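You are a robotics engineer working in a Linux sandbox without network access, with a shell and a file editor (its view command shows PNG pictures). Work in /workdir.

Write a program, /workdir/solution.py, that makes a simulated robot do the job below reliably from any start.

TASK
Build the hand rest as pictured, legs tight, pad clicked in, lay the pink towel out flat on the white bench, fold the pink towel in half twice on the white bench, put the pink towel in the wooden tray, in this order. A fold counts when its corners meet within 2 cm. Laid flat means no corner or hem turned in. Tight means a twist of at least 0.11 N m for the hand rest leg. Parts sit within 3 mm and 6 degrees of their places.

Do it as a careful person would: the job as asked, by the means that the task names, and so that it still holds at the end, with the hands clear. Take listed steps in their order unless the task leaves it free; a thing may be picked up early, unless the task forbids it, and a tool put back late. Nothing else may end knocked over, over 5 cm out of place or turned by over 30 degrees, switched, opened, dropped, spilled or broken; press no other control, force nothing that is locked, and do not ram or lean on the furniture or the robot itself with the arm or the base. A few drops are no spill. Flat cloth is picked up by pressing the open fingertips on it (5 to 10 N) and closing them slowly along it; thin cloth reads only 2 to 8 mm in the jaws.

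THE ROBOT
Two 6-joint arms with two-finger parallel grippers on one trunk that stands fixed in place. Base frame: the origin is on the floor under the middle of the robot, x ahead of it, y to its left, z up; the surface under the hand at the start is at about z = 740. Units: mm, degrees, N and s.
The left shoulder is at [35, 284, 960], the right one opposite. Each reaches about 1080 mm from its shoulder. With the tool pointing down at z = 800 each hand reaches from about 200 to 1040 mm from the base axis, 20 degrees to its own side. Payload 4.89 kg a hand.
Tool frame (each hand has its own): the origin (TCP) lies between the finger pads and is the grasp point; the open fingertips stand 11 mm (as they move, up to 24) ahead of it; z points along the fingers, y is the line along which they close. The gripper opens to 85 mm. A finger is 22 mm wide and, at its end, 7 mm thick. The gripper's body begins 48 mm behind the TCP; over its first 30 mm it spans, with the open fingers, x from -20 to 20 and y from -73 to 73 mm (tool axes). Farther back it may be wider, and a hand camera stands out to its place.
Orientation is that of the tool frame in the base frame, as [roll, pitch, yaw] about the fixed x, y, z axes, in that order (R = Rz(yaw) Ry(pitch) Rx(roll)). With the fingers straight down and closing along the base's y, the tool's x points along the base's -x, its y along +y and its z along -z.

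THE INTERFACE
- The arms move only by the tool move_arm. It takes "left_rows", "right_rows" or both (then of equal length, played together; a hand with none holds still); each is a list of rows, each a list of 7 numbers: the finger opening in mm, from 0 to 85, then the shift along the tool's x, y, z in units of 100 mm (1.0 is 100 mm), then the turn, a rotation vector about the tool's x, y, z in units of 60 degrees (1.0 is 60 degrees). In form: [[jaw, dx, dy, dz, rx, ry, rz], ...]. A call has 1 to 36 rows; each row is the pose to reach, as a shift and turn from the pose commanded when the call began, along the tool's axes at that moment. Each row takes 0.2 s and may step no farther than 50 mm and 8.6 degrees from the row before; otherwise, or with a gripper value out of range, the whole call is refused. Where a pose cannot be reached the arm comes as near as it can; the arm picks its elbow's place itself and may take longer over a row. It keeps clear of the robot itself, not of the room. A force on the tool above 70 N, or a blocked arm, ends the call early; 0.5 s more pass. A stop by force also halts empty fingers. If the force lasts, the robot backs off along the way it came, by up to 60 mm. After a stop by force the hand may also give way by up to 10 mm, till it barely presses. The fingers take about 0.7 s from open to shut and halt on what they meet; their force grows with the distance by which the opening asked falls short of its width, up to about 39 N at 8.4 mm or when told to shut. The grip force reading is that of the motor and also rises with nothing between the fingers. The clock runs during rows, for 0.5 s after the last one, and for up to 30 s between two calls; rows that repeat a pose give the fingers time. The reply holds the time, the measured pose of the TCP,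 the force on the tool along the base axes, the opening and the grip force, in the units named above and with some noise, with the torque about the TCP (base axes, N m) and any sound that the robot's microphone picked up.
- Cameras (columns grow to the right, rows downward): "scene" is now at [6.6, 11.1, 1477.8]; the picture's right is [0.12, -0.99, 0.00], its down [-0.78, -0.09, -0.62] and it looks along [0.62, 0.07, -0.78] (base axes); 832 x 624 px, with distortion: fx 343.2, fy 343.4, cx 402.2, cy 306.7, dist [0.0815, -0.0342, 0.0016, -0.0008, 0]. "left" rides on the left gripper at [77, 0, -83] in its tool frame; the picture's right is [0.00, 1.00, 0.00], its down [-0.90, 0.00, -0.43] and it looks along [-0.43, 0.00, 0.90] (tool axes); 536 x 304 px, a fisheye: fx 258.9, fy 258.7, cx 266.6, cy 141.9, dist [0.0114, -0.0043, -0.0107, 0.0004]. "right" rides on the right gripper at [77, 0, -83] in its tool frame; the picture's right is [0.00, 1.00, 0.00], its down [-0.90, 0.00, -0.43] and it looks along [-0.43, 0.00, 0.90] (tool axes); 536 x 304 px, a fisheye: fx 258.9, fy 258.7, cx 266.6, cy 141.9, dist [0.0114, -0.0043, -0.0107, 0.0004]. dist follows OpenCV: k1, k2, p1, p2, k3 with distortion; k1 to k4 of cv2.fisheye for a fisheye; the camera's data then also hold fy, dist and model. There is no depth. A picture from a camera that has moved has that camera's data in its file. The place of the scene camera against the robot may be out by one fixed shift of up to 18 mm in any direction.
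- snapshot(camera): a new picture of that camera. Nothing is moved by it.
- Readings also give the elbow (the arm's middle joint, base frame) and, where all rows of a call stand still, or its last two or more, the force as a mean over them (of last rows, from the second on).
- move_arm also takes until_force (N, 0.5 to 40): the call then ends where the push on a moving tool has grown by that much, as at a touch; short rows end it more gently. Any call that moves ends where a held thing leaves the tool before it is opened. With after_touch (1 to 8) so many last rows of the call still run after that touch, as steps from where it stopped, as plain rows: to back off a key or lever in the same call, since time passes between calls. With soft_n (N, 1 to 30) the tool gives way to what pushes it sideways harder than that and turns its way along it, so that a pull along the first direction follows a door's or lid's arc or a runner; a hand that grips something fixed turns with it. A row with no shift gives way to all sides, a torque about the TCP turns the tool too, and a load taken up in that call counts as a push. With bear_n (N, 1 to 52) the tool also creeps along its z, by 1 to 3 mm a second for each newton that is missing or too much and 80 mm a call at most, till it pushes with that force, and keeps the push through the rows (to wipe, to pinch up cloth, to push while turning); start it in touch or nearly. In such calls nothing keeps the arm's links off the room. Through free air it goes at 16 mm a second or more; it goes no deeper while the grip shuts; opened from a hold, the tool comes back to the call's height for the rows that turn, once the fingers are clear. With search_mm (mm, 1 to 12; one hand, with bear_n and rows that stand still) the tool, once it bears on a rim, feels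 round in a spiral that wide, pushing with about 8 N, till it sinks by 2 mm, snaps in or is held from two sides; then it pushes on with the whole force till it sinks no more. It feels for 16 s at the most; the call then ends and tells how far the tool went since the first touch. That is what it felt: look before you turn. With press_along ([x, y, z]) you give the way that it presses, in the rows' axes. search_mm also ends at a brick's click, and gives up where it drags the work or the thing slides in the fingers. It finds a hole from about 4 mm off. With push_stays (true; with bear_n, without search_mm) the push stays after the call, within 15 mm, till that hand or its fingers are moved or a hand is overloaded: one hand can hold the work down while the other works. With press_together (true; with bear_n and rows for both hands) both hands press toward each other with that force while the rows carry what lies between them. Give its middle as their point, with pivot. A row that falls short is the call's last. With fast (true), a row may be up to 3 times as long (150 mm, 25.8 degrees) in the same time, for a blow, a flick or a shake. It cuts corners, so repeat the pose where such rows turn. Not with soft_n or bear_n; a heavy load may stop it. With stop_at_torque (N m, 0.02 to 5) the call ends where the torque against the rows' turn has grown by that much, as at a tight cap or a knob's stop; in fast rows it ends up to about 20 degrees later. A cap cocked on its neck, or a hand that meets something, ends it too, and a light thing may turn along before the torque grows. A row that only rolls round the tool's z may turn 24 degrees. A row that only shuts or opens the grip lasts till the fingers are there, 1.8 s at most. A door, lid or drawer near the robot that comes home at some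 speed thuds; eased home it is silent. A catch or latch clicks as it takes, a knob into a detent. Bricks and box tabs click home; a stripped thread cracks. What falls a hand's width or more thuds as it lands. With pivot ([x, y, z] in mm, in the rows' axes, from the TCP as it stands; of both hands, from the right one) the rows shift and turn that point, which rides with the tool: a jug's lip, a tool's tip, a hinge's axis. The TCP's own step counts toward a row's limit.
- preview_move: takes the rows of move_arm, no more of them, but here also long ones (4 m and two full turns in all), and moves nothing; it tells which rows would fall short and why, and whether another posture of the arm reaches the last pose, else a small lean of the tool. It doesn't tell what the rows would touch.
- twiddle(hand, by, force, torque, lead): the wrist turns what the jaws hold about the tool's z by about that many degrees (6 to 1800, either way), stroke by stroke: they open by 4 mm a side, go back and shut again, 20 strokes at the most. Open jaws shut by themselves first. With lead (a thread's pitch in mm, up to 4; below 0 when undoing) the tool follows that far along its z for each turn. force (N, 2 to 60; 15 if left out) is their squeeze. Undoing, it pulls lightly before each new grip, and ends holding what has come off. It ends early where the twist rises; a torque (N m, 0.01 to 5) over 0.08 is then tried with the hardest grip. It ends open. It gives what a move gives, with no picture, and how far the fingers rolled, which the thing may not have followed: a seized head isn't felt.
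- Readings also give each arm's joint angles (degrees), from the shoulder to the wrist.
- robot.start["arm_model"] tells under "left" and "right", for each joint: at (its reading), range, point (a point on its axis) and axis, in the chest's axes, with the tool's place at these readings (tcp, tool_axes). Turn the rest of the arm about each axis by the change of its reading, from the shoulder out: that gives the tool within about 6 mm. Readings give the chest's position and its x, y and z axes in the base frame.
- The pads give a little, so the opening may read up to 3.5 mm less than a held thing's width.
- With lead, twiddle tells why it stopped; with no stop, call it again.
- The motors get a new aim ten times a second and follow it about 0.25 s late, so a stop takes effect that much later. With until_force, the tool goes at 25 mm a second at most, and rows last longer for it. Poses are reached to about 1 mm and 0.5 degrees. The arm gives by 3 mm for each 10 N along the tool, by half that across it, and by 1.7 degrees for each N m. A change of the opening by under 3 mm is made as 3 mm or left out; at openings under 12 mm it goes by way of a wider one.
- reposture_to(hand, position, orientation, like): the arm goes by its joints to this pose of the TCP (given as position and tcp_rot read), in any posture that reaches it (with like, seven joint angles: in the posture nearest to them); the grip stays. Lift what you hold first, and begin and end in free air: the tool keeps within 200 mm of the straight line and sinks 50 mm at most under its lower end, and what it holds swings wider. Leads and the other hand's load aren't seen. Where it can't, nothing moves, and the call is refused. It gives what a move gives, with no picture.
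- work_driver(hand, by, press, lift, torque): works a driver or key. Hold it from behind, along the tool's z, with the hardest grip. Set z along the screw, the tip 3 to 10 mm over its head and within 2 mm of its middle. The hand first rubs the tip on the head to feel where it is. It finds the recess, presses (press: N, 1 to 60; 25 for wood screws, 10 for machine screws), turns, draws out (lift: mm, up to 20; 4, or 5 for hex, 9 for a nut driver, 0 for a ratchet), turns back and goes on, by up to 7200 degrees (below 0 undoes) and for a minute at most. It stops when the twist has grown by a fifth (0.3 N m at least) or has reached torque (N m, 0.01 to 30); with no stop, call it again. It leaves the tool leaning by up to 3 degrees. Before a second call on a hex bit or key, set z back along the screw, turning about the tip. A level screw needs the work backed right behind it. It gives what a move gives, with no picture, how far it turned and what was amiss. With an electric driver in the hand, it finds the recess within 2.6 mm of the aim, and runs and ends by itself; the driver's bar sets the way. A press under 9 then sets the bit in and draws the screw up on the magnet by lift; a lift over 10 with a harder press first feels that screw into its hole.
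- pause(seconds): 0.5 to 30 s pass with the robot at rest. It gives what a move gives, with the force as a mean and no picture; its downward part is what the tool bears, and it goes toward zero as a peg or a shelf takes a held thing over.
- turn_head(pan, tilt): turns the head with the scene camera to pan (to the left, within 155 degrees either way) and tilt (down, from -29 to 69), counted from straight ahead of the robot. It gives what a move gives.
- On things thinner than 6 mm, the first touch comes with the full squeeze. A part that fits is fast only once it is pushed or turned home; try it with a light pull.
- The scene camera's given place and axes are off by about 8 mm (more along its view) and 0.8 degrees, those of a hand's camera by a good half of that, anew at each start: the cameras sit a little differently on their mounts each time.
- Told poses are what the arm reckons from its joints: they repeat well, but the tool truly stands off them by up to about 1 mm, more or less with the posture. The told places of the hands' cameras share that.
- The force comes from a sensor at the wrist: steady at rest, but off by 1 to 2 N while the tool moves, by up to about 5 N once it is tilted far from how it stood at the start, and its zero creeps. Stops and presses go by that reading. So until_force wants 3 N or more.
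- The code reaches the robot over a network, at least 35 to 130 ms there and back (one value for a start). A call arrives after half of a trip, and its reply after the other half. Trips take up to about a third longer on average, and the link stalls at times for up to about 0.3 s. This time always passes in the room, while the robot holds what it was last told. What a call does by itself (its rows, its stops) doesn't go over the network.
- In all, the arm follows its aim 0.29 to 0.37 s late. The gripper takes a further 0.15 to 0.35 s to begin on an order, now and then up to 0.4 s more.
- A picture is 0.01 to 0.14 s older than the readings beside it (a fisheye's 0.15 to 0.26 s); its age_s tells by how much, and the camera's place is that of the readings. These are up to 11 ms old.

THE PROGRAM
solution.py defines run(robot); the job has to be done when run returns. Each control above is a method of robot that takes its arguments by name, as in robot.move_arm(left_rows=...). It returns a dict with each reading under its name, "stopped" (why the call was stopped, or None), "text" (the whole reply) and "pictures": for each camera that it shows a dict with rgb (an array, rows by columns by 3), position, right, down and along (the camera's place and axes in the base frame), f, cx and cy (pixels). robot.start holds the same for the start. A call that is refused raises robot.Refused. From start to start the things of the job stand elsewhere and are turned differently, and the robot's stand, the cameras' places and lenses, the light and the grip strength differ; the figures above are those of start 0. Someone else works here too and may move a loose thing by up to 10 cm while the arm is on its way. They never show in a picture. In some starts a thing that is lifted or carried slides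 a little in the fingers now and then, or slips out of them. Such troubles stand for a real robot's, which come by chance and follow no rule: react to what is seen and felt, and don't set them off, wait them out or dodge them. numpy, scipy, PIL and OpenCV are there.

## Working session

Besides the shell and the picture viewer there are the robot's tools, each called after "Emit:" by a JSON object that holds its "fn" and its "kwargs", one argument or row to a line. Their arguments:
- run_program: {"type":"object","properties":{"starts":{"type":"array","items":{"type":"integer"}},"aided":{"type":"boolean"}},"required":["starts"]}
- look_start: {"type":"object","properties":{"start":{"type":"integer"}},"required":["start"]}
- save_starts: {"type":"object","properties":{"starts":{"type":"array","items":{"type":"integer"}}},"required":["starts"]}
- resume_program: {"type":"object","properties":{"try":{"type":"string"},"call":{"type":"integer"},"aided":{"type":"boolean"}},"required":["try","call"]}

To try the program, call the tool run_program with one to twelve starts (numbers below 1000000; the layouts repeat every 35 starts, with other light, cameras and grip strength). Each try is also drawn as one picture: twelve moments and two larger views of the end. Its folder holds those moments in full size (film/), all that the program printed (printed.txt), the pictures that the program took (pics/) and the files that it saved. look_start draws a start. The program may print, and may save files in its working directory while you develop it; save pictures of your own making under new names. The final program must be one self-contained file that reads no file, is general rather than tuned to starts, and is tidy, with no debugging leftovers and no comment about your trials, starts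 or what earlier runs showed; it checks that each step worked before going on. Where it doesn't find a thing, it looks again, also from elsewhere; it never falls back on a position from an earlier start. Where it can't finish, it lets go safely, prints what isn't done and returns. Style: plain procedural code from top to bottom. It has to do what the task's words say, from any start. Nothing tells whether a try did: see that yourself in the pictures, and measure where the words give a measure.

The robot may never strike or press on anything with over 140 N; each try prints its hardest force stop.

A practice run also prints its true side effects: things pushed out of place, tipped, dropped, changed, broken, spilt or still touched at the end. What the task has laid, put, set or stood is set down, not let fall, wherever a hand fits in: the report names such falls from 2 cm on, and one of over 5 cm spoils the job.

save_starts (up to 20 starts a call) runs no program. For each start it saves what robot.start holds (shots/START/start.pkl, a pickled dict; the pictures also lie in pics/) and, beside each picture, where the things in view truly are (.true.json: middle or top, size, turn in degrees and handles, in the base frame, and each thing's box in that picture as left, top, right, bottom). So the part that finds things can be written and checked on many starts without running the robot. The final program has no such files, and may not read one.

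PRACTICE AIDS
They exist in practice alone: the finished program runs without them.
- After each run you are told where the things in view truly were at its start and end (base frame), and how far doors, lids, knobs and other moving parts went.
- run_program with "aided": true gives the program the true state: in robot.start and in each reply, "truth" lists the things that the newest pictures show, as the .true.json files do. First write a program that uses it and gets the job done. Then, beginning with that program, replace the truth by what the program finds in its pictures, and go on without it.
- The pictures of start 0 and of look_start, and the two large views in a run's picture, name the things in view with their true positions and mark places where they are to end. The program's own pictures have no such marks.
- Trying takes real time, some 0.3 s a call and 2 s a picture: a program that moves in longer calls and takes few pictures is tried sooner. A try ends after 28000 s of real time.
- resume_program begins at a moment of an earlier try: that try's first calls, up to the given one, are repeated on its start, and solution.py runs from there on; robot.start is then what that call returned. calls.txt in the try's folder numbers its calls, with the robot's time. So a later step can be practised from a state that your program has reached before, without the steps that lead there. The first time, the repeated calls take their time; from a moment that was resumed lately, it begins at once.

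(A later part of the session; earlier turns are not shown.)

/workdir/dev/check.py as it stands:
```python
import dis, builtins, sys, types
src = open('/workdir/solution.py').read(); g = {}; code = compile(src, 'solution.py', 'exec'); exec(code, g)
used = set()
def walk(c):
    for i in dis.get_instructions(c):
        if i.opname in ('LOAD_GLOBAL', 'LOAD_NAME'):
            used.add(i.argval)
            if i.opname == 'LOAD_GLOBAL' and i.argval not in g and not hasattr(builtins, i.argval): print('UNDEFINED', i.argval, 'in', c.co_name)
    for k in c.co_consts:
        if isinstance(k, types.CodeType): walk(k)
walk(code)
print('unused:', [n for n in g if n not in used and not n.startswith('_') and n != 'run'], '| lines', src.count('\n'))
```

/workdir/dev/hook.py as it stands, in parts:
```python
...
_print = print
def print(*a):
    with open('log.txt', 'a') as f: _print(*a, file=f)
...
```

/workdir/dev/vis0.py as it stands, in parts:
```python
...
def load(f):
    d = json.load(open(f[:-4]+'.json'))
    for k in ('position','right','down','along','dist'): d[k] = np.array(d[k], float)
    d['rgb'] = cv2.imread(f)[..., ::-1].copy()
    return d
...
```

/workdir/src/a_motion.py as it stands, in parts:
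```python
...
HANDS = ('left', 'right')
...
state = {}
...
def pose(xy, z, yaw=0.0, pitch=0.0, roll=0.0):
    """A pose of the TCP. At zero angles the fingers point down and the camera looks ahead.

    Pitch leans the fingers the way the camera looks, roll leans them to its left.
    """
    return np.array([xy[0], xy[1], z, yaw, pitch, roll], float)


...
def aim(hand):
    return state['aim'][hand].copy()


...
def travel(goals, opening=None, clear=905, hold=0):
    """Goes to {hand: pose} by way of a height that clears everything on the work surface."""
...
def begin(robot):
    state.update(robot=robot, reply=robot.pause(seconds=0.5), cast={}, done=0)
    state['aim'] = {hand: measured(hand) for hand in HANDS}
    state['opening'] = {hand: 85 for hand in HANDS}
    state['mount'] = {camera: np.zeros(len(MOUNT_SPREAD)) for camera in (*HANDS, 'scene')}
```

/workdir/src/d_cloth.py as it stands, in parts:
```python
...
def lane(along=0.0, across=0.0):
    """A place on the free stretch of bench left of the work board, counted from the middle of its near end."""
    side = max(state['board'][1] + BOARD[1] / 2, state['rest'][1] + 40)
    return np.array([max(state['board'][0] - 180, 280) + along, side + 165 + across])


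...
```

```bash
cd /workdir; sed -n 560,1103p solution.py | head -c 29000
```

```text
        return False
    if feel_for_seat(goal, probe, width):
        return True
    if holds(width):
        move({'right': [shifted(aim('right'), [0, 0, 45])]}, step=5)
        touch_down(grip, width, 45)
    let_go(width)
    return False


def move_leg_out(grip):
    """Sets a leg that only a leaning hand can reach on a bare spot of the board, farther from the shoulder."""
    places = grid(grip, (110, 110), 4)
    purple = seen_as(is_purple, [look('right', grip, 300, yaw, 15) for yaw in (90, 0)], places, BOARD_Z)
    room = 4 * cv2.distanceTransform(np.pad(cv2.medianBlur(purple.astype(np.uint8), 3), 1), cv2.DIST_L2, 3)[1:-1, 1:-1]
    merit = np.minimum(room, 36) + 0.1 * np.linalg.norm(places - RIGHT_SHOULDER, axis=2)
    if grasp(grip, LEG):
        touch_down(np.r_[places.reshape(-1, 2)[merit.argmax()], grip[2:]], LEG[1], 90)
        let_go(LEG[1])


def screw_on_leg(end):
    """Screws a loose leg tight on the stud at that end of the base; gives the stud's place."""
    base = find_plate('base', BASE, 747, 756.5)
    grip = find_leg(base)
    if grip[4]:
        move_leg_out(grip)
        return None
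    stud, inward = beside(base, end * STUD_OFFSET), beside(base, end * (STUD_OFFSET - 22))
    if not seat(grip, pose(stud, 815, grip[3]), pose(inward, 811, grip[3]), LEG):
        return None
    for _ in range(3):
        reply = state['robot'].twiddle(hand='right', by=1800, lead=1.25, torque=LEG_TORQUE)
        if take_reply(reply, {'right': aim('right')})['stopped']:
            break
    joints = reading('right', 'joint angles')
    wrist = joints[0] - joints[6]
    state['aim']['right'][3] = wrist + wrap(measured('right')[3] - wrist)
    let_go(LEG[1])
    if 'rose to the torque' not in (reply['stopped'] or ''):
        raise RuntimeError('a leg does not come tight')
    return stud


def lay_deck():
    """Sets the deck on the pegs of the legs; gives its place there."""
    base = find_plate('base', BASE, 747, 756.5)
    deck = find_plate('deck', DECK, 746, 762)
    on_pegs = pose(beside(base, 15), 848, base[2])
    if not seat(pose(deck, 768.5, deck[2]), pose(base, 839, base[2]), on_pegs, DECK):
        return None
    let_go(DECK[1])
    return base


def press_till_click():
    """Presses down, then once more while feeling round; tells whether it clicked."""
    pushes = ({'bear_n': 28}, {'bear_n': 32, 'search_mm': 4})
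    return any('snap' in fingers(['right'], [0] * 8, **push)['text'] for push in pushes)


def click_pad():
    """Presses the pad into the deck's rim till it clicks; gives its place there."""
    deck = find_plate('deck', DECK, 817, 833)
    pad = find_pad()
    on_rim = pose(deck, 866, deck[2] + 12)
    if not seat(pose(pad, 779 + pad[5], pad[2], -pad[3]), pose(deck, 862, deck[2]), on_rim, PAD):
        return None
    clicked = press_till_click()
    let_go(PAD[1])
    if not clicked:
        move({'right': [pose(deck, 915, deck[2])]}, 0, hold=4)
        move({'right': [pose(deck, 875, deck[2])]}, step=4, until_force=5)
        clicked = press_till_click()
        let_go(0)
    if not clicked:
        raise RuntimeError('the pad does not click in')
    return deck


def build_hand_rest():
    for end in (1, -1):
        first_found((screw_on_leg(end) for _ in range(6)), 'a leg does not go on its stud')
    first_found((lay_deck() for _ in range(4)), 'the deck does not go on the legs')
    state['rest'] = first_found((click_pad() for _ in range(4)), 'the pad does not go into the deck')
    park('right')


# ---------------------------------------------------------------- seeing the towel

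def lane(along=0.0, across=0.0):
    """A place on the free stretch of bench left of the work board, counted from the middle of its near end."""
    side = max(state['board'][1] + BOARD[1] / 2, state['rest'][1] + 40)
    return np.array([max(state['board'][0] - 180, 280) + along, side + 165 + across])


def floor_under(point):
    return TRAY_Z if outside_block(point, state['tray'], TRAY) < 0 else BENCH_Z


def trace_towel(pictures, z):
    """The rim of the towel's footprint as points 2 mm apart, anticlockwise. What stands higher is carved away."""
    places = grid(np.mean([picture['position'][:2] for picture in pictures], 0), (450, 400), 1.25)
    views = [top_view(picture, places, z) for picture in pictures]
    pink, unseen = np.array([is_pink(view) for view in views]), np.isnan(views)[..., 0]
    mask = (pink.any(0) & (pink | unseen).all(0)).astype(np.uint8)
    mask = cv2.medianBlur(cv2.morphologyEx(mask, cv2.MORPH_CLOSE, np.ones((3, 3))), 5)
    rim = max(cv2.findContours(mask, cv2.RETR_EXTERNAL, cv2.CHAIN_APPROX_NONE)[0], key=cv2.contourArea, default=None)
    if rim is None or cv2.contourArea(rim) < 3000:
        return None
    rim = places[rim[:, 0, 1], rim[:, 0, 0]]
    rim = np.mean([np.roll(rim, shift, 0) for shift in (-1, 0, 1)], 0)
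    along = np.r_[0, np.cumsum(np.linalg.norm(np.diff(rim, axis=0), axis=1))]
    return np.stack([np.interp(np.arange(0, along[-1], 2), along, column) for column in rim.T], 1)


def find_towel(near):
    """Looks at the towel from three sides, and again from elsewhere if it isn't there. The arm keeps off the wall."""
    for elsewhere in (lane(170, 300), lane(170), lane(170, -150), lane(250, 150)):
        yaw = 90 if near[1] < lane(0, 150)[1] else -90
        pictures = [look('left', near + side, 420, yaw) for side in ((-77, 110), (77, 0), (-77, -110))]
        rim = trace_towel(pictures, floor_under(near) + 3)
        if rim is not None and distance(rim.mean(0), near) < 150:
            return rim
        near = elsewhere if rim is None else rim.mean(0)
    raise RuntimeError('the towel is not in sight')


def straight_run(rim):
    """How many points of the rim, from its first one on, lie nearly in a line."""
    for count in range(10, len(rim)):
        run = rim[4:count] - rim[4]
        if abs(run @ way(bearing(run[-1]) + 90)).max() > 2 + 0.05 * count:
            return count
    return len(rim)


def corners_of(rim):
    """The points of the rim that stick out, each with a mark for how much it looks like a corner of the towel."""
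    back, ahead = rim - np.roll(rim, 14, 0), np.roll(rim, -14, 0) - rim
    turn = np.array([wrap(bearing(a) - bearing(b)) for a, b in zip(ahead, back)])
    corners = []
    for index in np.flatnonzero((turn > 40) & (turn == np.max([np.roll(turn, k) for k in range(-12, 13)], 0))):
        sides = [np.roll(rim, -index, 0), np.roll(rim, -index - 1, 0)[::-1]]
        runs = [straight_run(side) for side in sides]
        starts = [side[4:12].mean(0) for side in sides]
        ways = [unit(side[16:24].mean(0) - start) for side, start in zip(sides, starts)]
        angle = np.clip(wrap(bearing(ways[1]) - bearing(ways[0]) - 90) + 90, 5, 175)
        apex = starts[0] + ways[0] * np.linalg.lstsq(np.c_[ways[0], -ways[1]], starts[1] - starts[0], rcond=None)[0][0]
        blunt = distance(apex, rim[index])
        square = math.exp(-((angle - 88) / 25) ** 2 - (blunt / 15) ** 2) * min(min(runs) / 50, 1) ** 2
        sharp = np.clip((turn[index] - 50) / 55, 0, 1)
        corners.append({'point': apex if blunt < 6 else rim[index], 'mark': max(square, 0.6 * sharp),
                        'inward': unit(unit(ahead[index]) - unit(back[index])),
                        'sides': [side[:run] for side, run in zip(sides, runs)]})
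    return corners


def rectangle(rim):
    """The tightest rectangle round the rim: its place, its size, and how far the rim falls short of it."""
    middle, size, yaw = cv2.minAreaRect(rim.astype(np.float32))
    box = cv2.boxPoints((middle, size, yaw))
    border = np.vstack([np.linspace(a, b, 20) for a, b in zip(box, np.roll(box, 1, 0))])
    shortfall = np.linalg.norm(border[:, None] - rim, axis=2).min(1).max()
    return np.r_[middle, wrap(yaw + 90 * (size[0] < size[1]), 180)], np.sort(size)[::-1], shortfall


def lies_flat(rim):
    _, size, shortfall = rectangle(rim)
    marks = [corner['mark'] for corner in corners_of(rim)]
    return abs(size - TOWEL).max() < 10 and shortfall < 13 and len(marks) == 4 and min(marks) > 0.7


def grip_choices(rim):
    """Pairs of places to pinch, the best first: the ends of a short hem, else two corners."""
    corners, choices = corners_of(rim), []
    for number, corner in enumerate(corners):
        for side, turn in zip(corner['sides'], (90, -90)):
            if len(side) > 110:
                other = min(corners, key=lambda other: distance(other['point'], side[-1]))
                whole = distance(other['point'], side[-1]) < 25 and len(side) < 152
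                end = other['point'] if whole else side[:135][-1]
                along = unit(end - corner['point'])
                inward = 14 * way(bearing(along) + turn)
                margin = 16 if whole and other['mark'] > 0.7 else 30
                choices.append((1 + corner['mark'] + (other['mark'] if whole else -0.2),
                                [corner['point'] + 16 * along + inward, end - margin * along + inward]))
        for other in corners[:number]:
            choices.append((corner['mark'] + other['mark'] - (distance(corner['point'], other['point']) > 400),
                            [c['point'] + 20 * c['inward'] for c in (corner, other)]))
    return [grips for _, grips in sorted(choices, key=lambda choice: -choice[0])]


# ---------------------------------------------------------------- handling the towel

def hand_balls(p):
    return p[:3] + HAND_BALLS[:, :3] @ tool_axes(p).T


def has_room(poses):
    """Whether hands in these poses keep off the hand rest, the tray's rim, what stands behind it, and each other."""
    radii, balls = HAND_BALLS[:, 3], [hand_balls(p) for p in poses.values()]
    obstacles = [(state['rest'], (DECK[0], BASE[1]), 859),
                 *((np.r_[state['board'][:2] + at, 0], (200, 400), 1005) for at in ((280, 665), (390, 570)))]
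    gaps = [np.maximum(outside_block(centres, place, size), centres[:, 2] - top) - radii
            for centres in balls for place, size, top in obstacles]
    gaps += [np.maximum(abs(outside_block(centres, state['tray'], TRAY) + 3) - 3, centres[:, 2] - 768) - radii
             for centres in balls]
    if len(balls) == 2:
        gaps.append(np.linalg.norm(balls[0][:, None] - balls[1], axis=2) - radii[:, None] - radii)
        wrists = balls[0][-1] - balls[1][-1]
        gaps.append(np.linalg.norm(wrists) - 120 - 80 * abs(unit(wrists)[0]))
    return min(np.min(gap) for gap in gaps) > 4


def pinch_poses(grips):
    """Ways to set one or two hands on these places, the best first: closing across the line between them."""
    if len(grips) == 1:
        return [{hand: tips_at(pose(grips[0], 748, yaw), 40)} for hand in HANDS for yaw in (0, 90, -90, 45, -45)]
    left, right = grips if -15 <= bearing(grips[0] - grips[1]) < 165 else grips[::-1]
    line = bearing(left - right)
    right_yaws = [(line, 1)] + [(max(line - 180, -100), -1)] * (line > 55)
    return [{'left': tips_at(pose(left, 748, min(line, 145), left_lean), 40),
             'right': tips_at(pose(right, 748, yaw, sign * right_lean), 40)}
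            for left_lean, right_lean in ((0, 0), (-7, 7), (-14, 14), (-18, -18)) for yaw, sign in right_yaws]


def holding_cloth(hands):
    return [hand for hand in hands if reading(hand, 'width') > 2]


def towel_unmoved(hand, rim):
    """Whether a last look shows no bare bench where the towel was found."""
    picture = photo(hand)
    bare = (tints(picture['rgb'])[0] < 0.1) & (picture['rgb'][..., 1] > 0.6)
    pixels = project(picture, np.c_[rim, np.full(len(rim), BENCH_Z + 3)])
    inside = cv2.fillPoly(np.zeros(bare.shape, np.uint8), [np.int32(pixels)], 1)
    return not cv2.erode(inside & bare, np.ones((19, 19)), borderValue=0).any()


def pinch(poses, rim, opening=40):
    """Presses the open fingertips on the cloth, closes them slowly and lifts; gives the hands that have cloth."""
    hover = {hand: shifted(p, [0, 0, 35]) for hand, p in poses.items()}
    if not travel(hover, opening, hold=2) or not all(towel_unmoved(hand, rim) for hand in poses):
        return []
    move({hand: [p] for hand, p in poses.items()}, step=5, until_force=5)
    fingers(poses, [opening] * 3 + list(range(opening - 10, 14, -10)) + [0], bear_n=6)
    move({hand: [shifted(aim(hand), [0, 0, 40])] for hand in poses}, step=15)
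    return holding_cloth(poses)


def release(hands, opening=35):
    """Opens the fingers and draws them out of the cloth along their own length."""
    move({hand: [shifted(aim(hand), [0, 0, 4])] for hand in hands}, opening, hold=2)
    move({hand: [shifted(aim(hand), -50 * tool_axes(aim(hand))[:, 2])] for hand in hands}, step=15)


def carry(paths, step):
    """Takes cloth through {hand: [pose, ...]}. If it slips from one hand they go on, so that the other lays it down."""
    for goals in zip(*paths.values()):
        stage = {hand: [goal] for hand, goal in zip(paths, goals)}
        if not move(stage, step=step) and 'left the tool' in (state['reply']['stopped'] or ''):
            move(stage, step=step)


def hold_up(hands):
    """Lifts the towel clear over the lane, square to it, and pulls it taut; gives the span between the hands."""
    starts = {hand: aim(hand) for hand in hands}
    middle = np.mean([p[:2] for p in starts.values()], 0)
    turn = 90 - bearing(starts['left'] - starts['right']) if len(hands) == 2 else -starts[hands[0]][3]
    top = 1160 if len(hands) == 2 else 1250
    carry({hand: [pose(middle + share * (lane(90) - middle)
                       + distance(p, middle) * way(bearing(p[:2] - middle) + share * turn), z, p[3] + share * turn, p[4])
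                  for share, z in ((0, 930), (0.4, top), (1, top))] for hand, p in starts.items()}, 35)
    if len(holding_cloth(hands)) < 2:
        return 0
    move({hand: [np.r_[lane(90, across), aim(hand)[2:]]] for hand, across in zip(HANDS, (230, -230))},
         step=3, until_force=3)
    return distance(aim('left'), aim('right')) - 8


def drag_along(hands, span):
    """Lowers the hanging towel till its lower edge lies down, and draws the rest out along the lane."""
    hang = 345 if span else 420
    lean = np.interp(span, (100, 170), (12, 0)) if span else 0
    stages = [(-10, 814 + hang), (-5, 774 + hang), (90, 714 + hang), (min(hang, 400), 812 if span else 785)]
    sides = {'left': 1, 'right': -1}
    carry({hand: [pose(lane(along, sides[hand] * span / 2), z, aim(hand)[3], -lean * sides[hand] * np.sign(aim(hand)[3]))
                  for along, z in stages] for hand in hands}, 28)


def drag_across(span):
    """The same for a hold that is wider than the lane: the hands line up along it and draw the towel across."""
    hang = np.interp(span, (340, 420), (290, 245))
    along = 35 + span / 2
    stages = [(150, 30, 1160, 60, 0), (200, 70, 1120, 30, 10), (along, hang - 115, 790 + hang, 0, 25),
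              (along, hang - 125, 745 + hang, 0, 25), (along, hang - 200, 700 + hang, 0, 15), (along, -105, 785, 0, -20)]
    carry({hand: [tips_at(pose(lane(x, y) + side * span / 2 * way(line), z - 24, line, pitch * (1 - line / 90), roll))
                  for x, y, z, line, roll in stages] for hand, side, pitch in (('left', 1, 20), ('right', -1, 0))}, 28)


def spread_out(rim, tried):
    """Takes the towel by the best of its corners that have not been tried, and lays it down anew."""
    singles = [[corner['point'] + 20 * corner['inward']]
               for corner in sorted(corners_of(rim), key=lambda corner: -corner['mark'])]
    singles += [[point + inward * unit(rim.mean(0) - point)] for inward in (20, 60) for point in rim[::25]]
    fresh = [grips for grips in grip_choices(rim) + singles
             if not any(len(old) == len(grips) and np.allclose(np.sort(old, 0), np.sort(grips, 0), atol=14) for old in tried)]
    grips, poses = first_found(((grips, poses) for grips in fresh + singles for poses in pinch_poses(grips)
                                if has_room(poses) and can_reach(poses)), 'the towel offers no hold')
    tried.append(grips)
    step_aside([hand for hand in HANDS if hand not in poses])
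    hands = pinch(poses, rim)
    step_aside([hand for hand in poses if hand not in hands])
    if hands:
        span = hold_up(hands)
        held = holding_cloth(hands)
        step_aside([hand for hand in hands if hand not in held])
        if len(held) == 2 and span > 285:
            drag_across(span)
        elif held:
            drag_along(held, span * (len(held) - 1))
        release(hands)
    step_aside(['right'])


def step_aside(hands):
    left = 330 if len(hands) == 1 else 150
    withdraw({hand: pose(lane(120, left if hand == 'left' else -420), 1060) for hand in hands})


def spot_tray(picture):
    """The tray's place, though the towel and the fingers may hide part of it."""
    places = grid(picture['position'], (330, 330), 4)
    view = top_view(picture, places, 766)
    place, score = match_block(is_yellow(view) + 0.4 * (is_pink(view) | np.isnan(view[..., 0])), places, TRAY)
    if score < 0.55:
        return None
    place, quality = fit([picture], block(TRAY, BENCH_Z, 768), place, yellowness)
    return place if quality > 0.4 else None


def find_tray():
    """Looks for the tray from where the left hand is, then from other places."""
    views = ((350, -90), (420, -45), (250, -90), (350, 0))
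    pictures = (look('left', lane(150, view[0]), 450, view[1]) if view else photo('left') for view in (None, *views))
    return first_found(map(spot_tray, pictures), 'the tray is not in sight')


# ---------------------------------------------------------------- folding

def square_corners(rim):
    """The corners of a towel that lies as a rectangle: near right, far right, far left, near left."""
    yaw = rectangle(rim)[0][2]
    points = np.array([corner['point'] for corner in corners_of(rim)])
    return np.array([points[np.argmax(points @ way(yaw + turn))] for turn in (-135, -45, 45, 135)])


def left_corners(rim):
    """The near and the far end of the towel's left edge, each as a place that looks along this edge."""
    _, _, far, near = square_corners(rim)
    return [np.r_[corner, bearing(far - near)] for corner in (near, far)]


def hem_gap(rim):
    """How far the top layer ends short of the open corner. Seen from close by, each hem casts a dark line.

    A good fold shows a small gap. With none, the top layer overhangs the others and hides where they end.
    """
    corner, _ = left_corners(rim)
    picture = look('left', beside(corner, 27, -40), 175, corner[2], 20)
    along, across = np.split(grid((65, -60), (85, 45), 0.5), 2, -1)
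    view = top_view(picture, beside(corner, along, across), floor_under(rim.mean(0)) + 24)
    depth = 0.5 * np.cumsum(is_pink(view), 0) + 0.15 * across[..., 0]
    shade = cv2.GaussianBlur(np.log(view.sum(2) + 0.01), (0, 0), 4, sigmaY=2)
    lines = (shade[:-12] + shade[12:]) / 2 - shade[6:-6] > 0.2
    return depth[6:-6][lines].max(initial=0)


def corner_height(rim):
    """How high the open corner stands, by how much of the tray it hides. A hem that is tucked under props it up."""
    corner, _ = left_corners(rim)
    picture = look('left', beside(corner, 25), 140, corner[2] + 90, 38)
    along, across = np.split(grid((27, 60), (10, 60), 1), 2, -1)
    hidden = is_pink(top_view(picture, beside(corner, along, across), TRAY_Z)).sum(1).max()
    return (picture['position'][2] - TRAY_Z) * hidden / (hidden + distance(picture['position'], beside(corner, 25)))


def is_quartered(rim):
    _, size, shortfall = rectangle(rim)
    return abs(size - QUARTERED).max() < 14 and shortfall < 27


def folds_in(rim):
    """How often the towel is neatly folded in half; None if it lies any other way."""
    _, size, shortfall = rectangle(rim)
    if lies_flat(rim):
        return 0
    if abs(size - DOUBLED).max() < 10 and shortfall < 20:
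        return 1
    if is_quartered(rim) and 7 < hem_gap(rim) < 17.5:
        return 2
    return None


def put_back(hands):
    if hands:
        move({hand: [shifted(aim(hand), [0, 0, -25])] for hand in hands}, step=15)
        release(hands)


def fold_lengthwise(rim):
    """Lifts the flat towel by both ends of its middle line. The long hems touch down first and are dragged straight."""
    corners = square_corners(rim)
    near, far = corners[[0, 3]].mean(0), corners[[1, 2]].mean(0)
    line = np.r_[near, bearing(far - near)]
    spots = dict(zip(HANDS if lane()[1] < 60 else HANDS[::-1], (20, distance(near, far) - 20)))
    hands = pinch({hand: tips_at(pose(beside(line, along), 747, line[2] - 4), 40) for hand, along in spots.items()}, rim)
    if len(hands) < 2:
        put_back(hands)
        return
    stages = [(20, 925, 0), (150, 925, 42), (150, 879, 42), (65, 837, 42), (20, 815, 42), (-30, 755, 42)]
    carry({hand: [tips_at(pose(lane(along, across), z, 0, 0, lean)) for across, z, lean in stages]
           for hand, along in spots.items()}, 18)
    release(hands)


def hem_poses(corner, along, z, lean, stagger=0, opening=0):
    """Both hands on the short hems of the doubled towel. The left one closes along them, so that they spring flat."""
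    return {'left': tips_at(pose(beside(corner, along, -22), z, corner[2], lean), opening),
            'right': tips_at(pose(beside(corner, along - stagger, -124), z, corner[2] - 90, -19, lean), opening)}


def fold_across(rim):
    """Takes the far end of the doubled towel over to the near end. Let go short of it, the hems unroll onto it."""
    near, far = left_corners(rim)
    hands = pinch(hem_poses(far, -7, 750, 0, 15, 40), rim)
    if len(hands) < 2 or reading('left', 'width') < 5:
        put_back(hands)
        return
    near[:2] = beside(near, 0, -3)
    stages = [hem_poses(far, -60, 835, 0, 12), hem_poses(far, -150, 870, 10, 6), hem_poses(far, -215, 850, 15),
              hem_poses(near, 105, 802, 15), hem_poses(near, 76, 772, 15)]
    carry({hand: [stage[hand] for stage in stages] for hand in hands}, 18)
    release(hands)


def over_tray(along, z, lean=0):
    return tips_at(pose(beside(state['tray'], along, 26), z, state['tray'][2] - 94, -12, lean))


def even_hems(rim):
    """Strokes the top layers along till the corners meet, while the tray's floor holds the lowest; tells if they do."""
    corner, _ = left_corners(rim)
    for _ in range(5):
        gap = hem_gap(rim)
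        if 5 < gap < 16:
            return True
        stroke = max(1.6 * (11 - gap), -35)
        start = tips_at(pose(beside(corner, 70 - stroke / 2, -55), 750, corner[2] - 90))
        travel({'left': shifted(start, [0, 0, 35])}, 0, clear=850)
        move({'left': [start]}, step=3, until_force=3)
        move({'left': [shifted(aim('left'), stroke * way(corner[2]))]}, step=4)
        move({'left': [shifted(aim('left'), [0, 0, 60])]}, step=15)
        fingers(['left'], [85])
    return False


def put_in_tray(rim):
    """Takes the folded towel by all its short hems at once, which keeps them together, and draws it into the tray.

    They are let go with room to spring flat. Tells whether the towel then lies folded in the tray.
    """
    right, _, _, left = square_corners(rim)
    hems = np.r_[left, bearing(right - left)]
    grip, *lift = (tips_at(pose(beside(hems, 42, inset), z, hems[2], -12, 8), 70)
                   for inset, z in ((34, 750), (74, 850), (144, 975)))
    hands = pinch({'left': grip}, rim, 70)
    if not hands or reading('left', 'width') < 11:
        put_back(hands)
        return False
    carry({'left': [*lift, over_tray(100, 985)]}, 18)
    state['tray'] = find_tray()
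    carry({'left': [over_tray(100, 966), over_tray(100, 891), over_tray(41, 861),
                    over_tray(-4, 815, -15), over_tray(-28, 801, -15)]}, 18)
    release(hands, 70)
    rim = find_towel(state['tray'][:2])
    state['tray'] = find_tray()
    inside = outside_block(rim, state['tray'], TRAY).max() < 0
    return inside and is_quartered(rim) and corner_height(rim) < 48 and even_hems(rim)


def in_lane(rim):
    return outside_block(rim, np.r_[lane(205), 0], (470, 370)).max() < 0 and abs(rectangle(rim)[0][2]) < 25


def fold_and_put_away():
    """Each look at the towel decides the next move. A fold that has come out badly is spread out and made anew."""
    tried, expected = [], 0
    for _ in range(40):
        rim = find_towel(lane(170))
        folds = folds_in(rim) if in_lane(rim) else None
        if folds is None or folds > expected:
            state['done'], expected = 1, 0
            spread_out(rim, tried)
        elif folds < 2:
            state['done'], expected = 2, folds + 1
            (fold_lengthwise, fold_across)[folds](rim)
            step_aside(HANDS)
        else:
            state['done'] = 3
            if put_in_tray(rim):
                return
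    raise RuntimeError('the towel does not come right')


# ---------------------------------------------------------------- the job

def give_up(trouble):
    """Sets down whatever the hands hold, takes them clear, and says what is left to do."""
    print(f'Stopped: {trouble}. Not done: {", ".join(STEPS[state["done"]:]) or "take the hands clear"}.')
    try:
        loaded = [hand for hand in HANDS if state['opening'][hand] == 0]
        if loaded:
            move({hand: [np.r_[aim(hand)[:2], 775, aim(hand)[3:]]] for hand in loaded}, step=5, until_force=5)
            release(loaded, 85)
        park(*HANDS)
    except (RuntimeError, state['robot'].Refused) as more:
        print(f'The hands are not clear: {more}.')


def run(robot):
    begin(robot)
    try:
        survey()
        build_hand_rest()
        state['done'] = 1
        state['tray'] = find_tray()
        fold_and_put_away()
        state['done'] = len(STEPS)
        park(*HANDS)
        print('The job is done.')
    except (RuntimeError, robot.Refused) as trouble:
        give_up(trouble)
```

```bash
cd /workdir; sed -n 560,1103p solution.py | tail -c +28900; ls runs | tail -15; ls runs/047_start346 | head; cat runs/047_start346/printed.txt; head -5 runs/047_start346/calls.txt
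```

```text
044_start298
045_start174
046_start174
047_start321
047_start335
047_start336
047_start337
047_start338
047_start339
047_start341
047_start343
047_start344
047_start346
047_start347
047_start348
calls.txt
film
film.png
pics
printed.txt
solution.py
The job is done.
1 1.1 s pause
2 4.5 s move_arm
3 5.8 s turn_head
4 5.9 s snapshot
5 9.5 s move_arm
```

```bash
cd /workdir; cat dev/hook.py | head -80; cat dev/build.sh; python3 - <<'E'
import re
L=[l.split() for l in open('runs/047_start346/calls.txt')]
t0=0;out=[]
for l in L:
    t=float(l[1]); 
    out.append(f"{l[0]}:{l[3][:4]}{t-t0:.1f}"); t0=t
print(' '.join(out))
E
ls runs/047_start346/pics | head -20; ls runs/047_start346/pics | wc -l
```

```text
# ======== dev hooks
import time as _time, traceback as _tb, pickle as _pk, json as _json
_print = print
def print(*a):
    with open('log.txt', 'a') as f: _print(*a, file=f)
np.set_printoptions(precision=1, suppress=True, linewidth=250)
_T = {}; _depth = [0]; _n = [0]
def _s(v):
    if isinstance(v, dict): return '<pic>' if 'rgb' in v else '<reply>' if 'stopped' in v else '{' + ','.join(f'{k}:{_s(x)}' for k, x in v.items()) + '}'
    if isinstance(v, np.ndarray): return str([round(float(x), 1) for x in v.ravel()]).replace(' ', '') if v.size <= 12 else f'<{v.shape}>'
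    if isinstance(v, (list, tuple)): return '(' + ' '.join(_s(x) for x in v[:8]) + ')'
    if isinstance(v, float): return f'{v:.2f}'
    if callable(v): return v.__name__
    return str(v)
def _truth(r):
    for t in r.get('truth') or []:
        if 'centre' not in t: continue
        if t['name'] == 'pink towel':
            key = [t.get('own_corners'), t.get('top_z'), t.get('lies_open')]
            with open('towel.jsonl', 'a') as f: _print(_json.dumps([_n[0], t]), file=f)
            if _T.get(t['name']) != key: print('      TRUE towel', str([[int(x) for x in c] for c in key[0]]).replace(' ', ''), key[1:])
            _T[t['name']] = key; continue
        key = np.array(t['centre'] + [t.get('tilt', 0), 0 if 'leg' in t['name'] else t.get('yaw', 0) % 180])
        old = _T.setdefault(t['name'], [])
        if not any(abs(key - o).max() < 1.5 for o in old):
            if old or any(k in t['name'] for k in ('rest', 'pad', 'tray', 'board')): print('      TRUE', t['name'], t['centre'], t.get('yaw'), t.get('tilt'))
            old.append(key)
class _Robot:
    def __init__(s, r): s.r = r; s.start = r.start; s.Refused = r.Refused; _truth(r.start)
    def __getattr__(s, name):
        def call(**k):
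            r = getattr(s.r, name)(**k); _n[0] += 1; _truth(r)
            if name == 'preview_move': return r
            opts = {a: b for a, b in k.items() if 'rows' not in a}
            extra = [l[:150] for l in r['text'].split('\n') if any(w in l for w in ('heard', 'rolled', 'short', 'reach', 'other arm', 'slid', 'left the'))]
            if name == 'snapshot': print(f'      #{_n[0]} snap', k['camera'], *extra)
            elif opts or r['stopped'] or extra:
                hs = [h for h in HANDS if h + '_rows' in k or k.get('hand') == h]
                print(f'      #{_n[0]} t{r["t"]:.0f}', opts, *[f'{h[0]} {_s(np.array(r[h+"_position"]))} F{_s(np.array(r[h+"_wrist_force"]))} w{r[h+"_width"]}' for h in hs], (r['stopped'] or '')[:110], *[e for e in extra if not e.startswith('stopped')])
            return r
        return call
def _trace(name):
    f = globals()[name]
    def g(*a, **k):
        _depth[0] += 1
        try: out = f(*a, **k)
        finally: _depth[0] -= 1
        print(' ' * _depth[0] + name, _s(a), '->', _s(out)); return out
    g.__wrapped__ = f; globals()[name] = g
for _name in 'calibrate match_block fit spot_legs grasp touch_down seat screw_on_leg lay_deck click_pad find_tray spot_tray pinch hold_up drag_across drag_along part_unmoved towel_unmoved can_reach lay_doubled fold_lengthwise fold_across put_in_tray rectangle'.split():
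    if _name in globals(): _trace(_name)
#!/bin/bash
cd /workdir
if [ -z "$1" ]; then cat src/[a-z]_*.py > solution.py; else (cat src/[a-z]_*.py dev/hook.py; for f in "$@"; do cat dev/$f.py; done) > solution.py; fi
python3 dev/check.py
1:paus1.1 2:move3.4 3:turn1.3 4:snap0.1 5:move3.6 6:snap0.1 7:move4.2 8:snap0.1 9:move1.5 10:move1.8 11:snap0.2 12:move4.2 13:snap0.1 14:move4.2 15:snap0.1 16:move2.8 17:snap0.1 18:move4.2 19:move5.2 20:snap0.1 21:move4.5 22:snap0.2 23:move4.2 24:snap0.1 25:move4.7 26:move3.8 27:snap0.1 28:move2.8 29:snap0.1 30:move4.4 31:snap0.1 32:move6.8 33:snap0.1 34:move4.3 35:snap0.1 36:move2.8 37:snap0.2 38:move4.4 39:snap0.1 40:prev0.1 41:prev0.1 42:move4.4 43:snap0.2 44:move1.6 45:move2.6 46:move2.2 47:move2.7 48:move4.1 49:move1.4 50:move2.0 51:twid65.6 52:twid23.7 53:move2.0 54:move1.7 55:move3.4 56:snap0.1 57:move2.8 58:snap0.1 59:move4.4 60:snap0.1 61:move6.8 62:snap0.1 63:move4.3 64:snap0.1 65:move2.8 66:snap0.1 67:move4.5 68:snap0.1 69:prev0.1 70:prev0.2 71:move4.4 72:snap0.1 73:move1.6 74:move2.6 75:move2.2 76:move2.4 77:move4.1 78:move1.4 79:move2.1 80:twid66.7 81:twid24.2 82:move2.2 83:move1.6 84:move3.6 85:snap0.1 86:move2.8 87:snap0.1 88:move4.5 89:snap0.2 90:move6.8 91:snap0.1 92:move4.2 93:snap0.1 94:move2.9 95:snap0.0 96:move4.4 97:snap0.1 98:move6.8 99:snap0.1 100:move4.6 101:snap0.2 102:move1.6 103:move2.5 104:move3.0 105:move2.4 106:move4.0 107:move1.4 108:move1.6 109:move8.1 110:move1.0 111:move2.4 112:move1.6 113:move2.6 114:snap0.1 115:move2.8 116:snap0.2 117:move4.3 118:snap0.1 119:move6.8 120:snap0.1 121:move4.2 122:snap0.2 123:move2.8 124:snap0.2 125:move4.5 126:snap0.1 127:move6.8 128:snap0.2 129:move4.6 130:snap0.2 131:move1.6 132:move2.6 133:move2.9 134:move3.0 135:move4.3 136:move1.6 137:move2.1 138:move2.4 139:move3.0 140:move1.6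 141:move3.6 142:snap0.2 143:move4.5 144:snap0.1 145:move2.6 146:snap0.1 147:move2.7 148:snap0.1 149:prev0.3 150:move5.8 151:snap0.1 152:snap0.1 153:move2.4 154:move4.9 155:move1.4 156:move1.6 157:move2.2 158:move1.4 159:move5.8 160:move2.2 161:move1.7 162:move2.3 163:move1.2 164:move1.4 165:move2.8 166:move1.4 167:move1.6 168:move3.4 169:move4.9 170:snap0.1 171:move2.6 172:snap0.1 173:move2.6 174:snap0.1 175:prev0.3 176:move6.0 177:snap0.1 178:snap0.1 179:move2.3 180:move4.0 181:move2.1 182:move1.6 183:move2.6 184:move2.8 185:move1.4 186:move1.6 187:move1.2 188:move1.8 189:move3.5 190:move1.4 191:move1.6 192:move3.9 193:move3.2 194:snap0.1 195:move2.6 196:snap0.1 197:move2.6 198:snap0.1 199:prev0.3 200:move5.4 201:snap0.1 202:snap0.1 203:move2.2 204:move4.2 205:move1.5 206:move1.6 207:move2.2 208:move1.2 209:move1.3 210:move1.6 211:move1.2 212:move1.8 213:move3.4 214:move1.5 215:move1.6 216:move1.1 217:move1.9 218:move3.4 219:move3.4 220:snap0.1 221:move2.6 222:snap0.1 223:move2.7 224:snap0.1 225:prev0.2 226:move5.6 227:snap0.2 228:snap0.1 229:move2.2 230:move3.5 231:move1.4 232:move1.6 233:move2.4 234:move2.6 235:move1.4 236:move1.6 237:move1.2 238:move1.9 239:move3.4 240:move1.4 241:move1.7 242:move3.8 243:move3.5 244:snap0.2 245:move2.6 246:snap0.1 247:move2.6 248:snap0.1 249:move6.0 250:snap0.1 251:snap0.2 252:move2.4 253:move3.4 254:move1.4 255:move2.8 256:move2.2 257:move1.4 258:move2.2 259:move1.4 260:move1.9 261:move1.4 262:move1.6 263:move4.0 264:move4.4 265:snap0.1 266:move2.7 267:snap0.1 268:move2.6 269:snap0.1 270:move6.1 271:snap0.1 272:snap0.1 273:move2.2 274:move4.2 275:move1.4 276:move1.8 277:move2.0 278:move1.6 279:move1.8 280:move2.2 281:move1.4 282:move1.6 283:move4.2 284:move4.5 285:snap0.1 286:move2.6 287:snap0.1 288:move2.6 289:snap0.1 290:move4.5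 291:snap0.1 292:prev0.2 293:move4.4 294:snap0.1 295:snap0.1 296:move2.3 297:move4.7 298:move1.4 299:move1.6 300:move2.5 301:move1.8 302:move1.9 303:move1.6 304:move1.2 305:move1.8 306:move3.4 307:move2.1 308:move1.6 309:move4.0 310:move3.2 311:snap0.2 312:move2.6 313:snap0.1 314:move2.6 315:snap0.1 316:move3.3 317:snap0.1 318:move2.7 319:snap0.1 320:move2.6 321:snap0.1 322:prev0.2 323:move7.0 324:snap0.1 325:snap0.1 326:move2.7 327:move3.8 328:move1.4 329:move1.6 330:move2.6 331:move1.8 332:move1.4 333:move1.6 334:move1.2 335:move1.8 336:move3.4 337:move1.5 338:move1.6 339:move3.8 340:move3.4 341:snap0.1 342:move2.6 343:snap0.1 344:move2.6 345:snap0.2 346:prev0.2 347:move5.0 348:snap0.1 349:snap0.1 350:move2.3 351:move4.8 352:move1.4 353:move1.6 354:move2.4 355:move1.8 356:move3.1 357:move1.6 358:move1.3 359:move1.8 360:move3.4 361:move1.4 362:move1.6 363:move3.8 364:move3.2 365:snap0.1 366:move2.7 367:snap0.1 368:move2.6 369:snap0.1 370:prev0.3 371:move6.4 372:snap0.1 373:snap0.2 374:move2.4 375:move3.8 376:move2.1 377:move1.6 378:move2.4 379:move1.8 380:move3.7 381:move2.0 382:move1.8 383:move2.4 384:move1.3 385:move1.5 386:move2.8 387:move1.4 388:move1.6 389:move3.4 390:move4.8 391:snap0.1 392:move2.7 393:snap0.1 394:move2.6 395:snap0.2 396:prev0.2 397:move4.6 398:snap0.4 399:snap0.1 400:move2.2 401:move3.2 402:move2.1 403:move1.6 404:move2.6 405:move2.1 406:move1.8 407:move1.6 408:move1.2 409:move1.8 410:move3.4 411:move1.4 412:move1.6 413:move3.8 414:move3.4 415:snap0.1 416:move2.6 417:snap0.1 418:move2.6 419:snap0.1 420:prev0.3 421:move5.4 422:snap0.1 423:snap0.1 424:move2.4 425:move4.2 426:move1.4 427:move1.6 428:move2.4 429:move2.4 430:move1.5 431:move1.6 432:move1.2 433:move2.0 434:move3.5 435:move1.4 436:move1.6 437:move3.8 438:move3.2 439:snap0.1 440:move2.6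 441:snap0.2 442:move2.6 443:snap0.1 444:prev0.3 445:move5.2 446:snap0.1 447:snap0.1 448:move2.3 449:move4.3 450:move1.5 451:move1.6 452:move2.2 453:move1.0 454:move1.4 455:move1.6 456:move1.2 457:move1.8 458:move3.4 459:move1.4 460:move1.6 461:move3.8 462:move3.2 463:snap0.2 464:move2.6 465:snap0.1 466:move2.6 467:snap0.2 468:prev0.3 469:move5.6 470:snap0.2 471:snap0.1 472:move2.4 473:move3.8 474:move1.4 475:move1.6 476:move2.5 477:move2.6 478:move1.7 479:move1.6 480:move1.2 481:move1.8 482:move3.4 483:move1.5 484:move1.6 485:move3.8 486:move3.2 487:snap0.2 488:move2.6 489:snap0.1 490:move2.6 491:snap0.2 492:move5.8 493:snap0.1 494:snap0.1 495:move2.4 496:move3.6 497:move1.6 498:move2.6 499:move2.2 500:move1.4 501:move2.0 502:move1.4 503:move1.8 504:move1.4 505:move1.6 506:move4.1 507:move4.4 508:snap0.1 509:move2.7 510:snap0.2 511:move2.6 512:snap0.1 513:move5.8 514:snap0.1 515:snap0.1 516:move2.5 517:move3.2 518:move1.4 519:move1.9 520:move2.0 521:move1.6 522:move1.8 523:move1.4 524:move1.4 525:move1.6 526:move4.4 527:move4.4 528:snap0.1 529:move2.6 530:snap0.2 531:move2.6 532:snap0.1 533:move4.6 534:snap0.1 535:move5.0 536:snap0.1 537:move2.5 538:move4.0 539:move1.4 540:move1.6 541:move2.4 542:move3.6 543:snap0.1 544:move3.6 545:move1.9 546:move1.5 547:move1.8 548:move1.2 549:move2.1 550:move1.6 551:move2.6 552:snap0.1 553:move2.6 554:snap0.2 555:move2.6 556:snap0.1 557:snap0.3 558:move2.3 559:snap0.1 560:move7.8 561:snap0.2 562:move4.8 563:snap0.1 564:move4.0 565:move3.0 566:move1.4 567:move1.8 568:move2.0 569:move4.7 570:snap0.1 571:move2.6
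000_left.json
000_left.png
000_right.json
000_right.png
000_scene.json
000_scene.png
005_scene.json
005_scene.png
007_right.json
007_right.png
010_right.json
010_right.png
013_right.json
013_right.png
016_right.json
016_right.png
018_right.json
018_right.png
021_right.json
021_right.png
292
```

View /workdir/runs/047_start346/film.png

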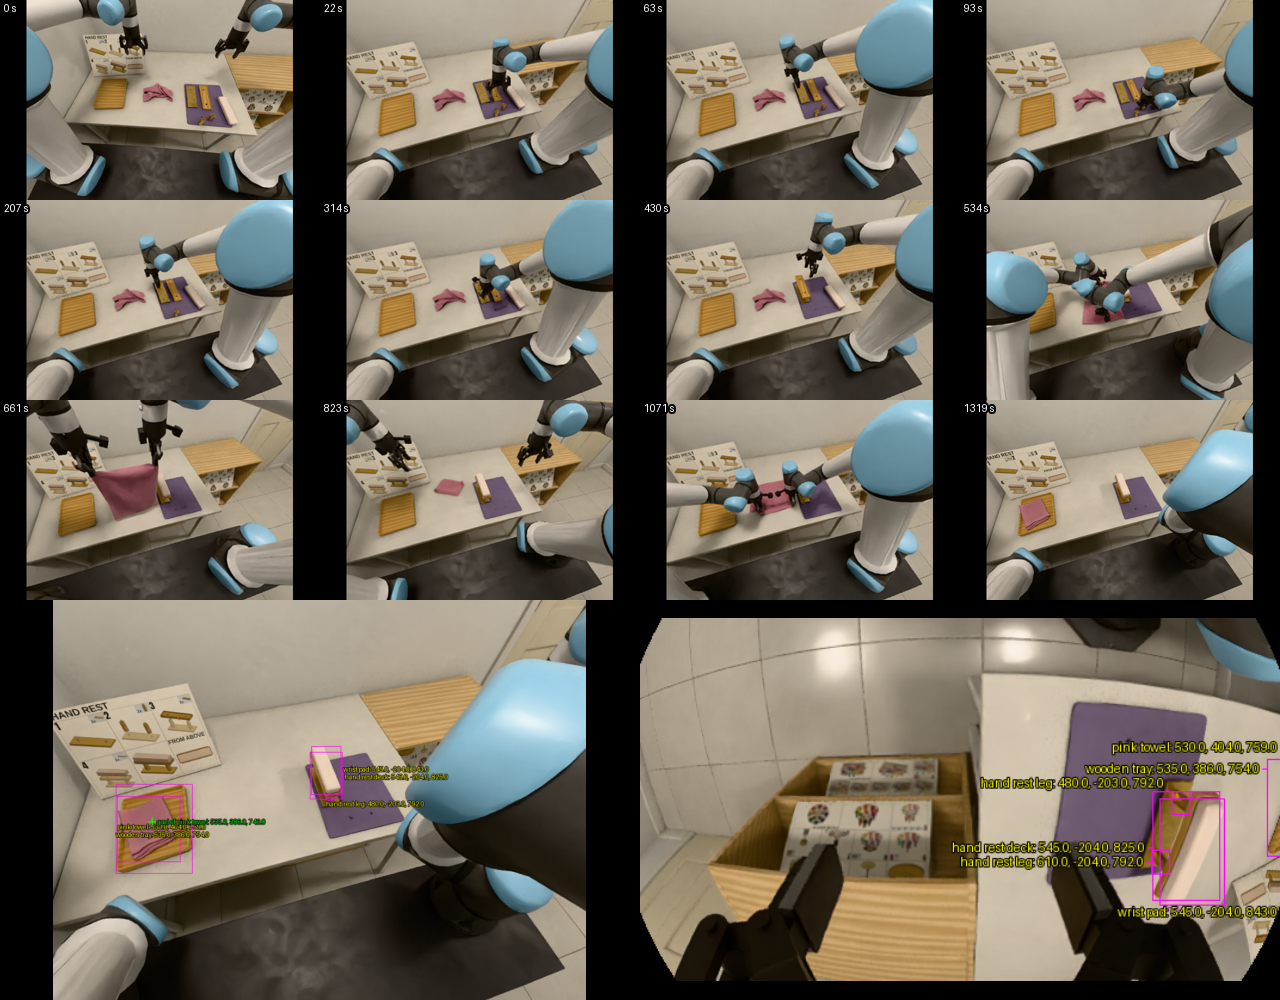

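```bash
cd /workdir; python3 - <<'E'
import json,glob
for f in sorted(glob.glob('runs/047_start346/pics/*.json')):
    j=json.load(open(f))
    n=int(f.split('/')[-1][:3]) if f.split('/')[-1][3]=='_' else int(f.split('/')[-1][:4])
    if 180<n<290: print(f.split('/')[-1], [round(x) for x in j['position']], [round(x,2) for x in j['along']])
E
cat > dev/probe216.py <<'E'

def run(robot):
    _print(robot.start['text'])
    begin(robot)
    state['board'] = np.array([500., -290., 0.]); state['rest'] = np.array([545., -204., 0.])
    for h in HANDS: state['opening'][h] = 35
    _print('aim', aim('left'), aim('right'))
    robot.snapshot(camera='scene')
    ok = travel({'right': pose(lane(120, -420), 1060)}, 85)
    _print(ok, state['reply']['text'])
    robot.snapshot(camera='scene')
E
bash dev/build.sh probe216
```

```text
199_left.json [411, 114, 1166] [0.0, 0.19, -0.98]
201_left.json [565, 4, 1166] [0.0, 0.19, -0.98]
203_left.json [411, -106, 1166] [0.0, 0.19, -0.98]
206_left.json [523, 64, 888] [0.42, -0.1, -0.9]
207_right.json [308, 111, 889] [0.42, -0.09, -0.9]
224_left.json [412, 115, 1166] [-0.0, 0.19, -0.98]
226_left.json [566, 4, 1166] [-0.0, 0.19, -0.98]
229_left.json [411, -105, 1167] [-0.0, 0.19, -0.98]
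232_left.json [467, 10, 907] [-0.01, 0.13, -0.99]
233_right.json [470, -17, 859] [0.04, -0.69, -0.72]
252_left.json [407, 128, 1187] [0.02, 0.15, -0.99]
254_left.json [566, 5, 1166] [0.0, 0.19, -0.98]
256_left.json [412, -105, 1166] [0.0, 0.19, -0.98]
259_left.json [617, -41, 889] [0.43, -0.05, -0.9]
260_right.json [370, -17, 888] [0.43, -0.04, -0.9]
277_left.json [412, 114, 1166] [0.0, 0.19, -0.98]
279_left.json [566, 4, 1166] [0.0, 0.19, -0.98]
281_left.json [412, -105, 1166] [0.0, 0.19, -0.98]
283_left.json [264, 6, 888] [0.43, -0.03, -0.9]
284_right.json [604, 9, 888] [0.43, -0.03, -0.9]
unused: [] | lines 1166
```

Emit:
{"fn": "resume_program", "kwargs": {
  "try": "047_start346",
  "call": 215
}}

```text
start 346: the program ran to its end; ended at 628 s after 4 calls; force stops 1, the hardest at 84 N; side effects: none; picture: runs/048_start346/film.png
truly, at the start (base frame, mm): hand rest deck middle [545.0, -297.0, 754.0], turned 0.0 degrees; hand rest leg middle [370.0, -299.0, 780.0], turned -87.0 degrees; hand rest leg middle [338.0, -238.0, 780.0], turned -116.0 degrees; wrist pad middle [442.0, -417.0, 762.0], turned -173.0 degrees; pink towel middle [559.0, 48.0, 765.0], its own corners [[476.0, 142.0, 743.0], [609.0, 75.0, 743.0], [489.0, -62.0, 746.0], [580.0, 151.0, 743.0]], 22% lying open; white bench top [695.0, 40.0, 740.0], turned 90.0 degrees; wooden tray top [535.0, 386.0, 746.0], turned -84.0 degrees; purple work board middle [500.0, -295.0, 747.0], turned -90.0 degrees; hand rest base middle [545.0, -203.0, 756.0], turned 0.0 degrees; leaflet middle [827.0, 390.0, 873.0], turned -81.0 degrees; wooden tray middle [535.0, 386.0, 754.0], turned -84.0 degrees
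truly, at the end (base frame, mm): hand rest deck middle [545.0, -204.0, 825.0], turned 0.0 degrees; hand rest leg middle [610.0, -204.0, 792.0], turned -80.0 degrees; hand rest leg middle [480.0, -203.0, 792.0], turned -113.0 degrees; wrist pad middle [545.0, -204.0, 843.0], turned 180.0 degrees; pink towel middle [582.0, 86.0, 749.0], its own corners [[463.0, 105.0, 744.0], [431.0, -35.0, 743.0], [706.0, -65.0, 745.0], [587.0, 223.0, 745.0]], 62% lying open; white bench top [695.0, 40.0, 740.0], turned 90.0 degrees; wooden tray top [535.0, 386.0, 746.0], turned -84.0 degrees; hand rest base middle [545.0, -204.0, 756.0], turned 0.0 degrees; purple work board middle [500.0, -295.0, 747.0], turned -90.0 degrees; leaflet middle [827.0, 390.0, 873.0], turned -81.0 degrees; wooden tray middle [535.0, 386.0, 754.0], turned -84.0 degrees
t: 625.8
left_position: [662.3, 113.4, 876.8]
left_tcp_rot: [179.9, -0.2, -89.8]
left_wrist_force: [1.4, 1.0, 41.8]
left_ft_torque: [-3.7, 0.17, 0.03]
left_width: 35.1
left_grip_force: 0.0
left_joint angles: [15.5, 32.1, 0.0, 88.8, 120.9, 89.8, 105.6]
left_elbow: [276.1, 353.0, 1320.1]
right_position: [662.8, -64.4, 854.4]
right_tcp_rot: [179.9, 1.5, 89.7]
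right_wrist_force: [-1.3, -1.4, -43.5]
right_ft_torque: [-3.75, -0.15, 0.12]
right_width: 34.9
right_grip_force: 0.0
right_joint angles: [20.0, 36.8, 0.0, 84.3, 120.7, 91.5, 110.4]
right_elbow: [296.9, -326.0, 1300.1]
left joints allow a turn about the tool's z of: [280.0, -60.0]
right joints allow a turn about the tool's z of: [60.0, -280.0]
chest position: [-0.0, 0.0, 960.2]
chest axes: [[1.0, 0.0, 0.0], [0.0, 1.0, 0.0], [0.0, 0.0, 1.0]]
head pan, tilt: [-15.1, 55.0]
aim [662.6 113.5 877.   90.2  -0.2   0.1] [663.1 -64.3 854.5 -90.3   1.5   0. ]
False t: 628.2
left_position: [664.7, 113.0, 886.3]
left_tcp_rot: [-179.6, -6.5, -90.5]
left_wrist_force: [2.1, 7.7, -3.0]
left_ft_torque: [-0.62, 0.21, -0.02]
left_width: 35.1
left_grip_force: 0.0
left_joint angles: [13.1, 30.3, 0.0, 90.9, 123.0, 83.8, 102.8]
left_elbow: [268.2, 364.1, 1327.0]
right_position: [665.7, -71.1, 887.5]
right_tcp_rot: [179.8, 5.6, 89.3]
right_wrist_force: [1.2, -4.9, -2.0]
right_ft_torque: [0.45, 0.12, 0.1]
right_width: 85.3
right_grip_force: 0.1
right_joint angles: [20.9, 35.4, 0.0, 80.9, 114.5, 95.3, 111.6]
right_elbow: [286.8, -326.1, 1305.9]
right joints allow a turn about the tool's z of: [60.0, -280.0]
chest position: [0.6, -0.9, 960.0]
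chest axes: [[1.0, -0.0014, -0.001], [0.0014, 1.0, 0.0005], [0.001, -0.0005, 1.0]]
head pan, tilt: [-15.1, 55.0]
stops so far: 1, the hardest at 84 N
stopped in row 4 (left hand): the force on the tool passed its limit at 84 N (the readings are from after the stop) (hand on the other arm); the commanded pose is now the measured one
```

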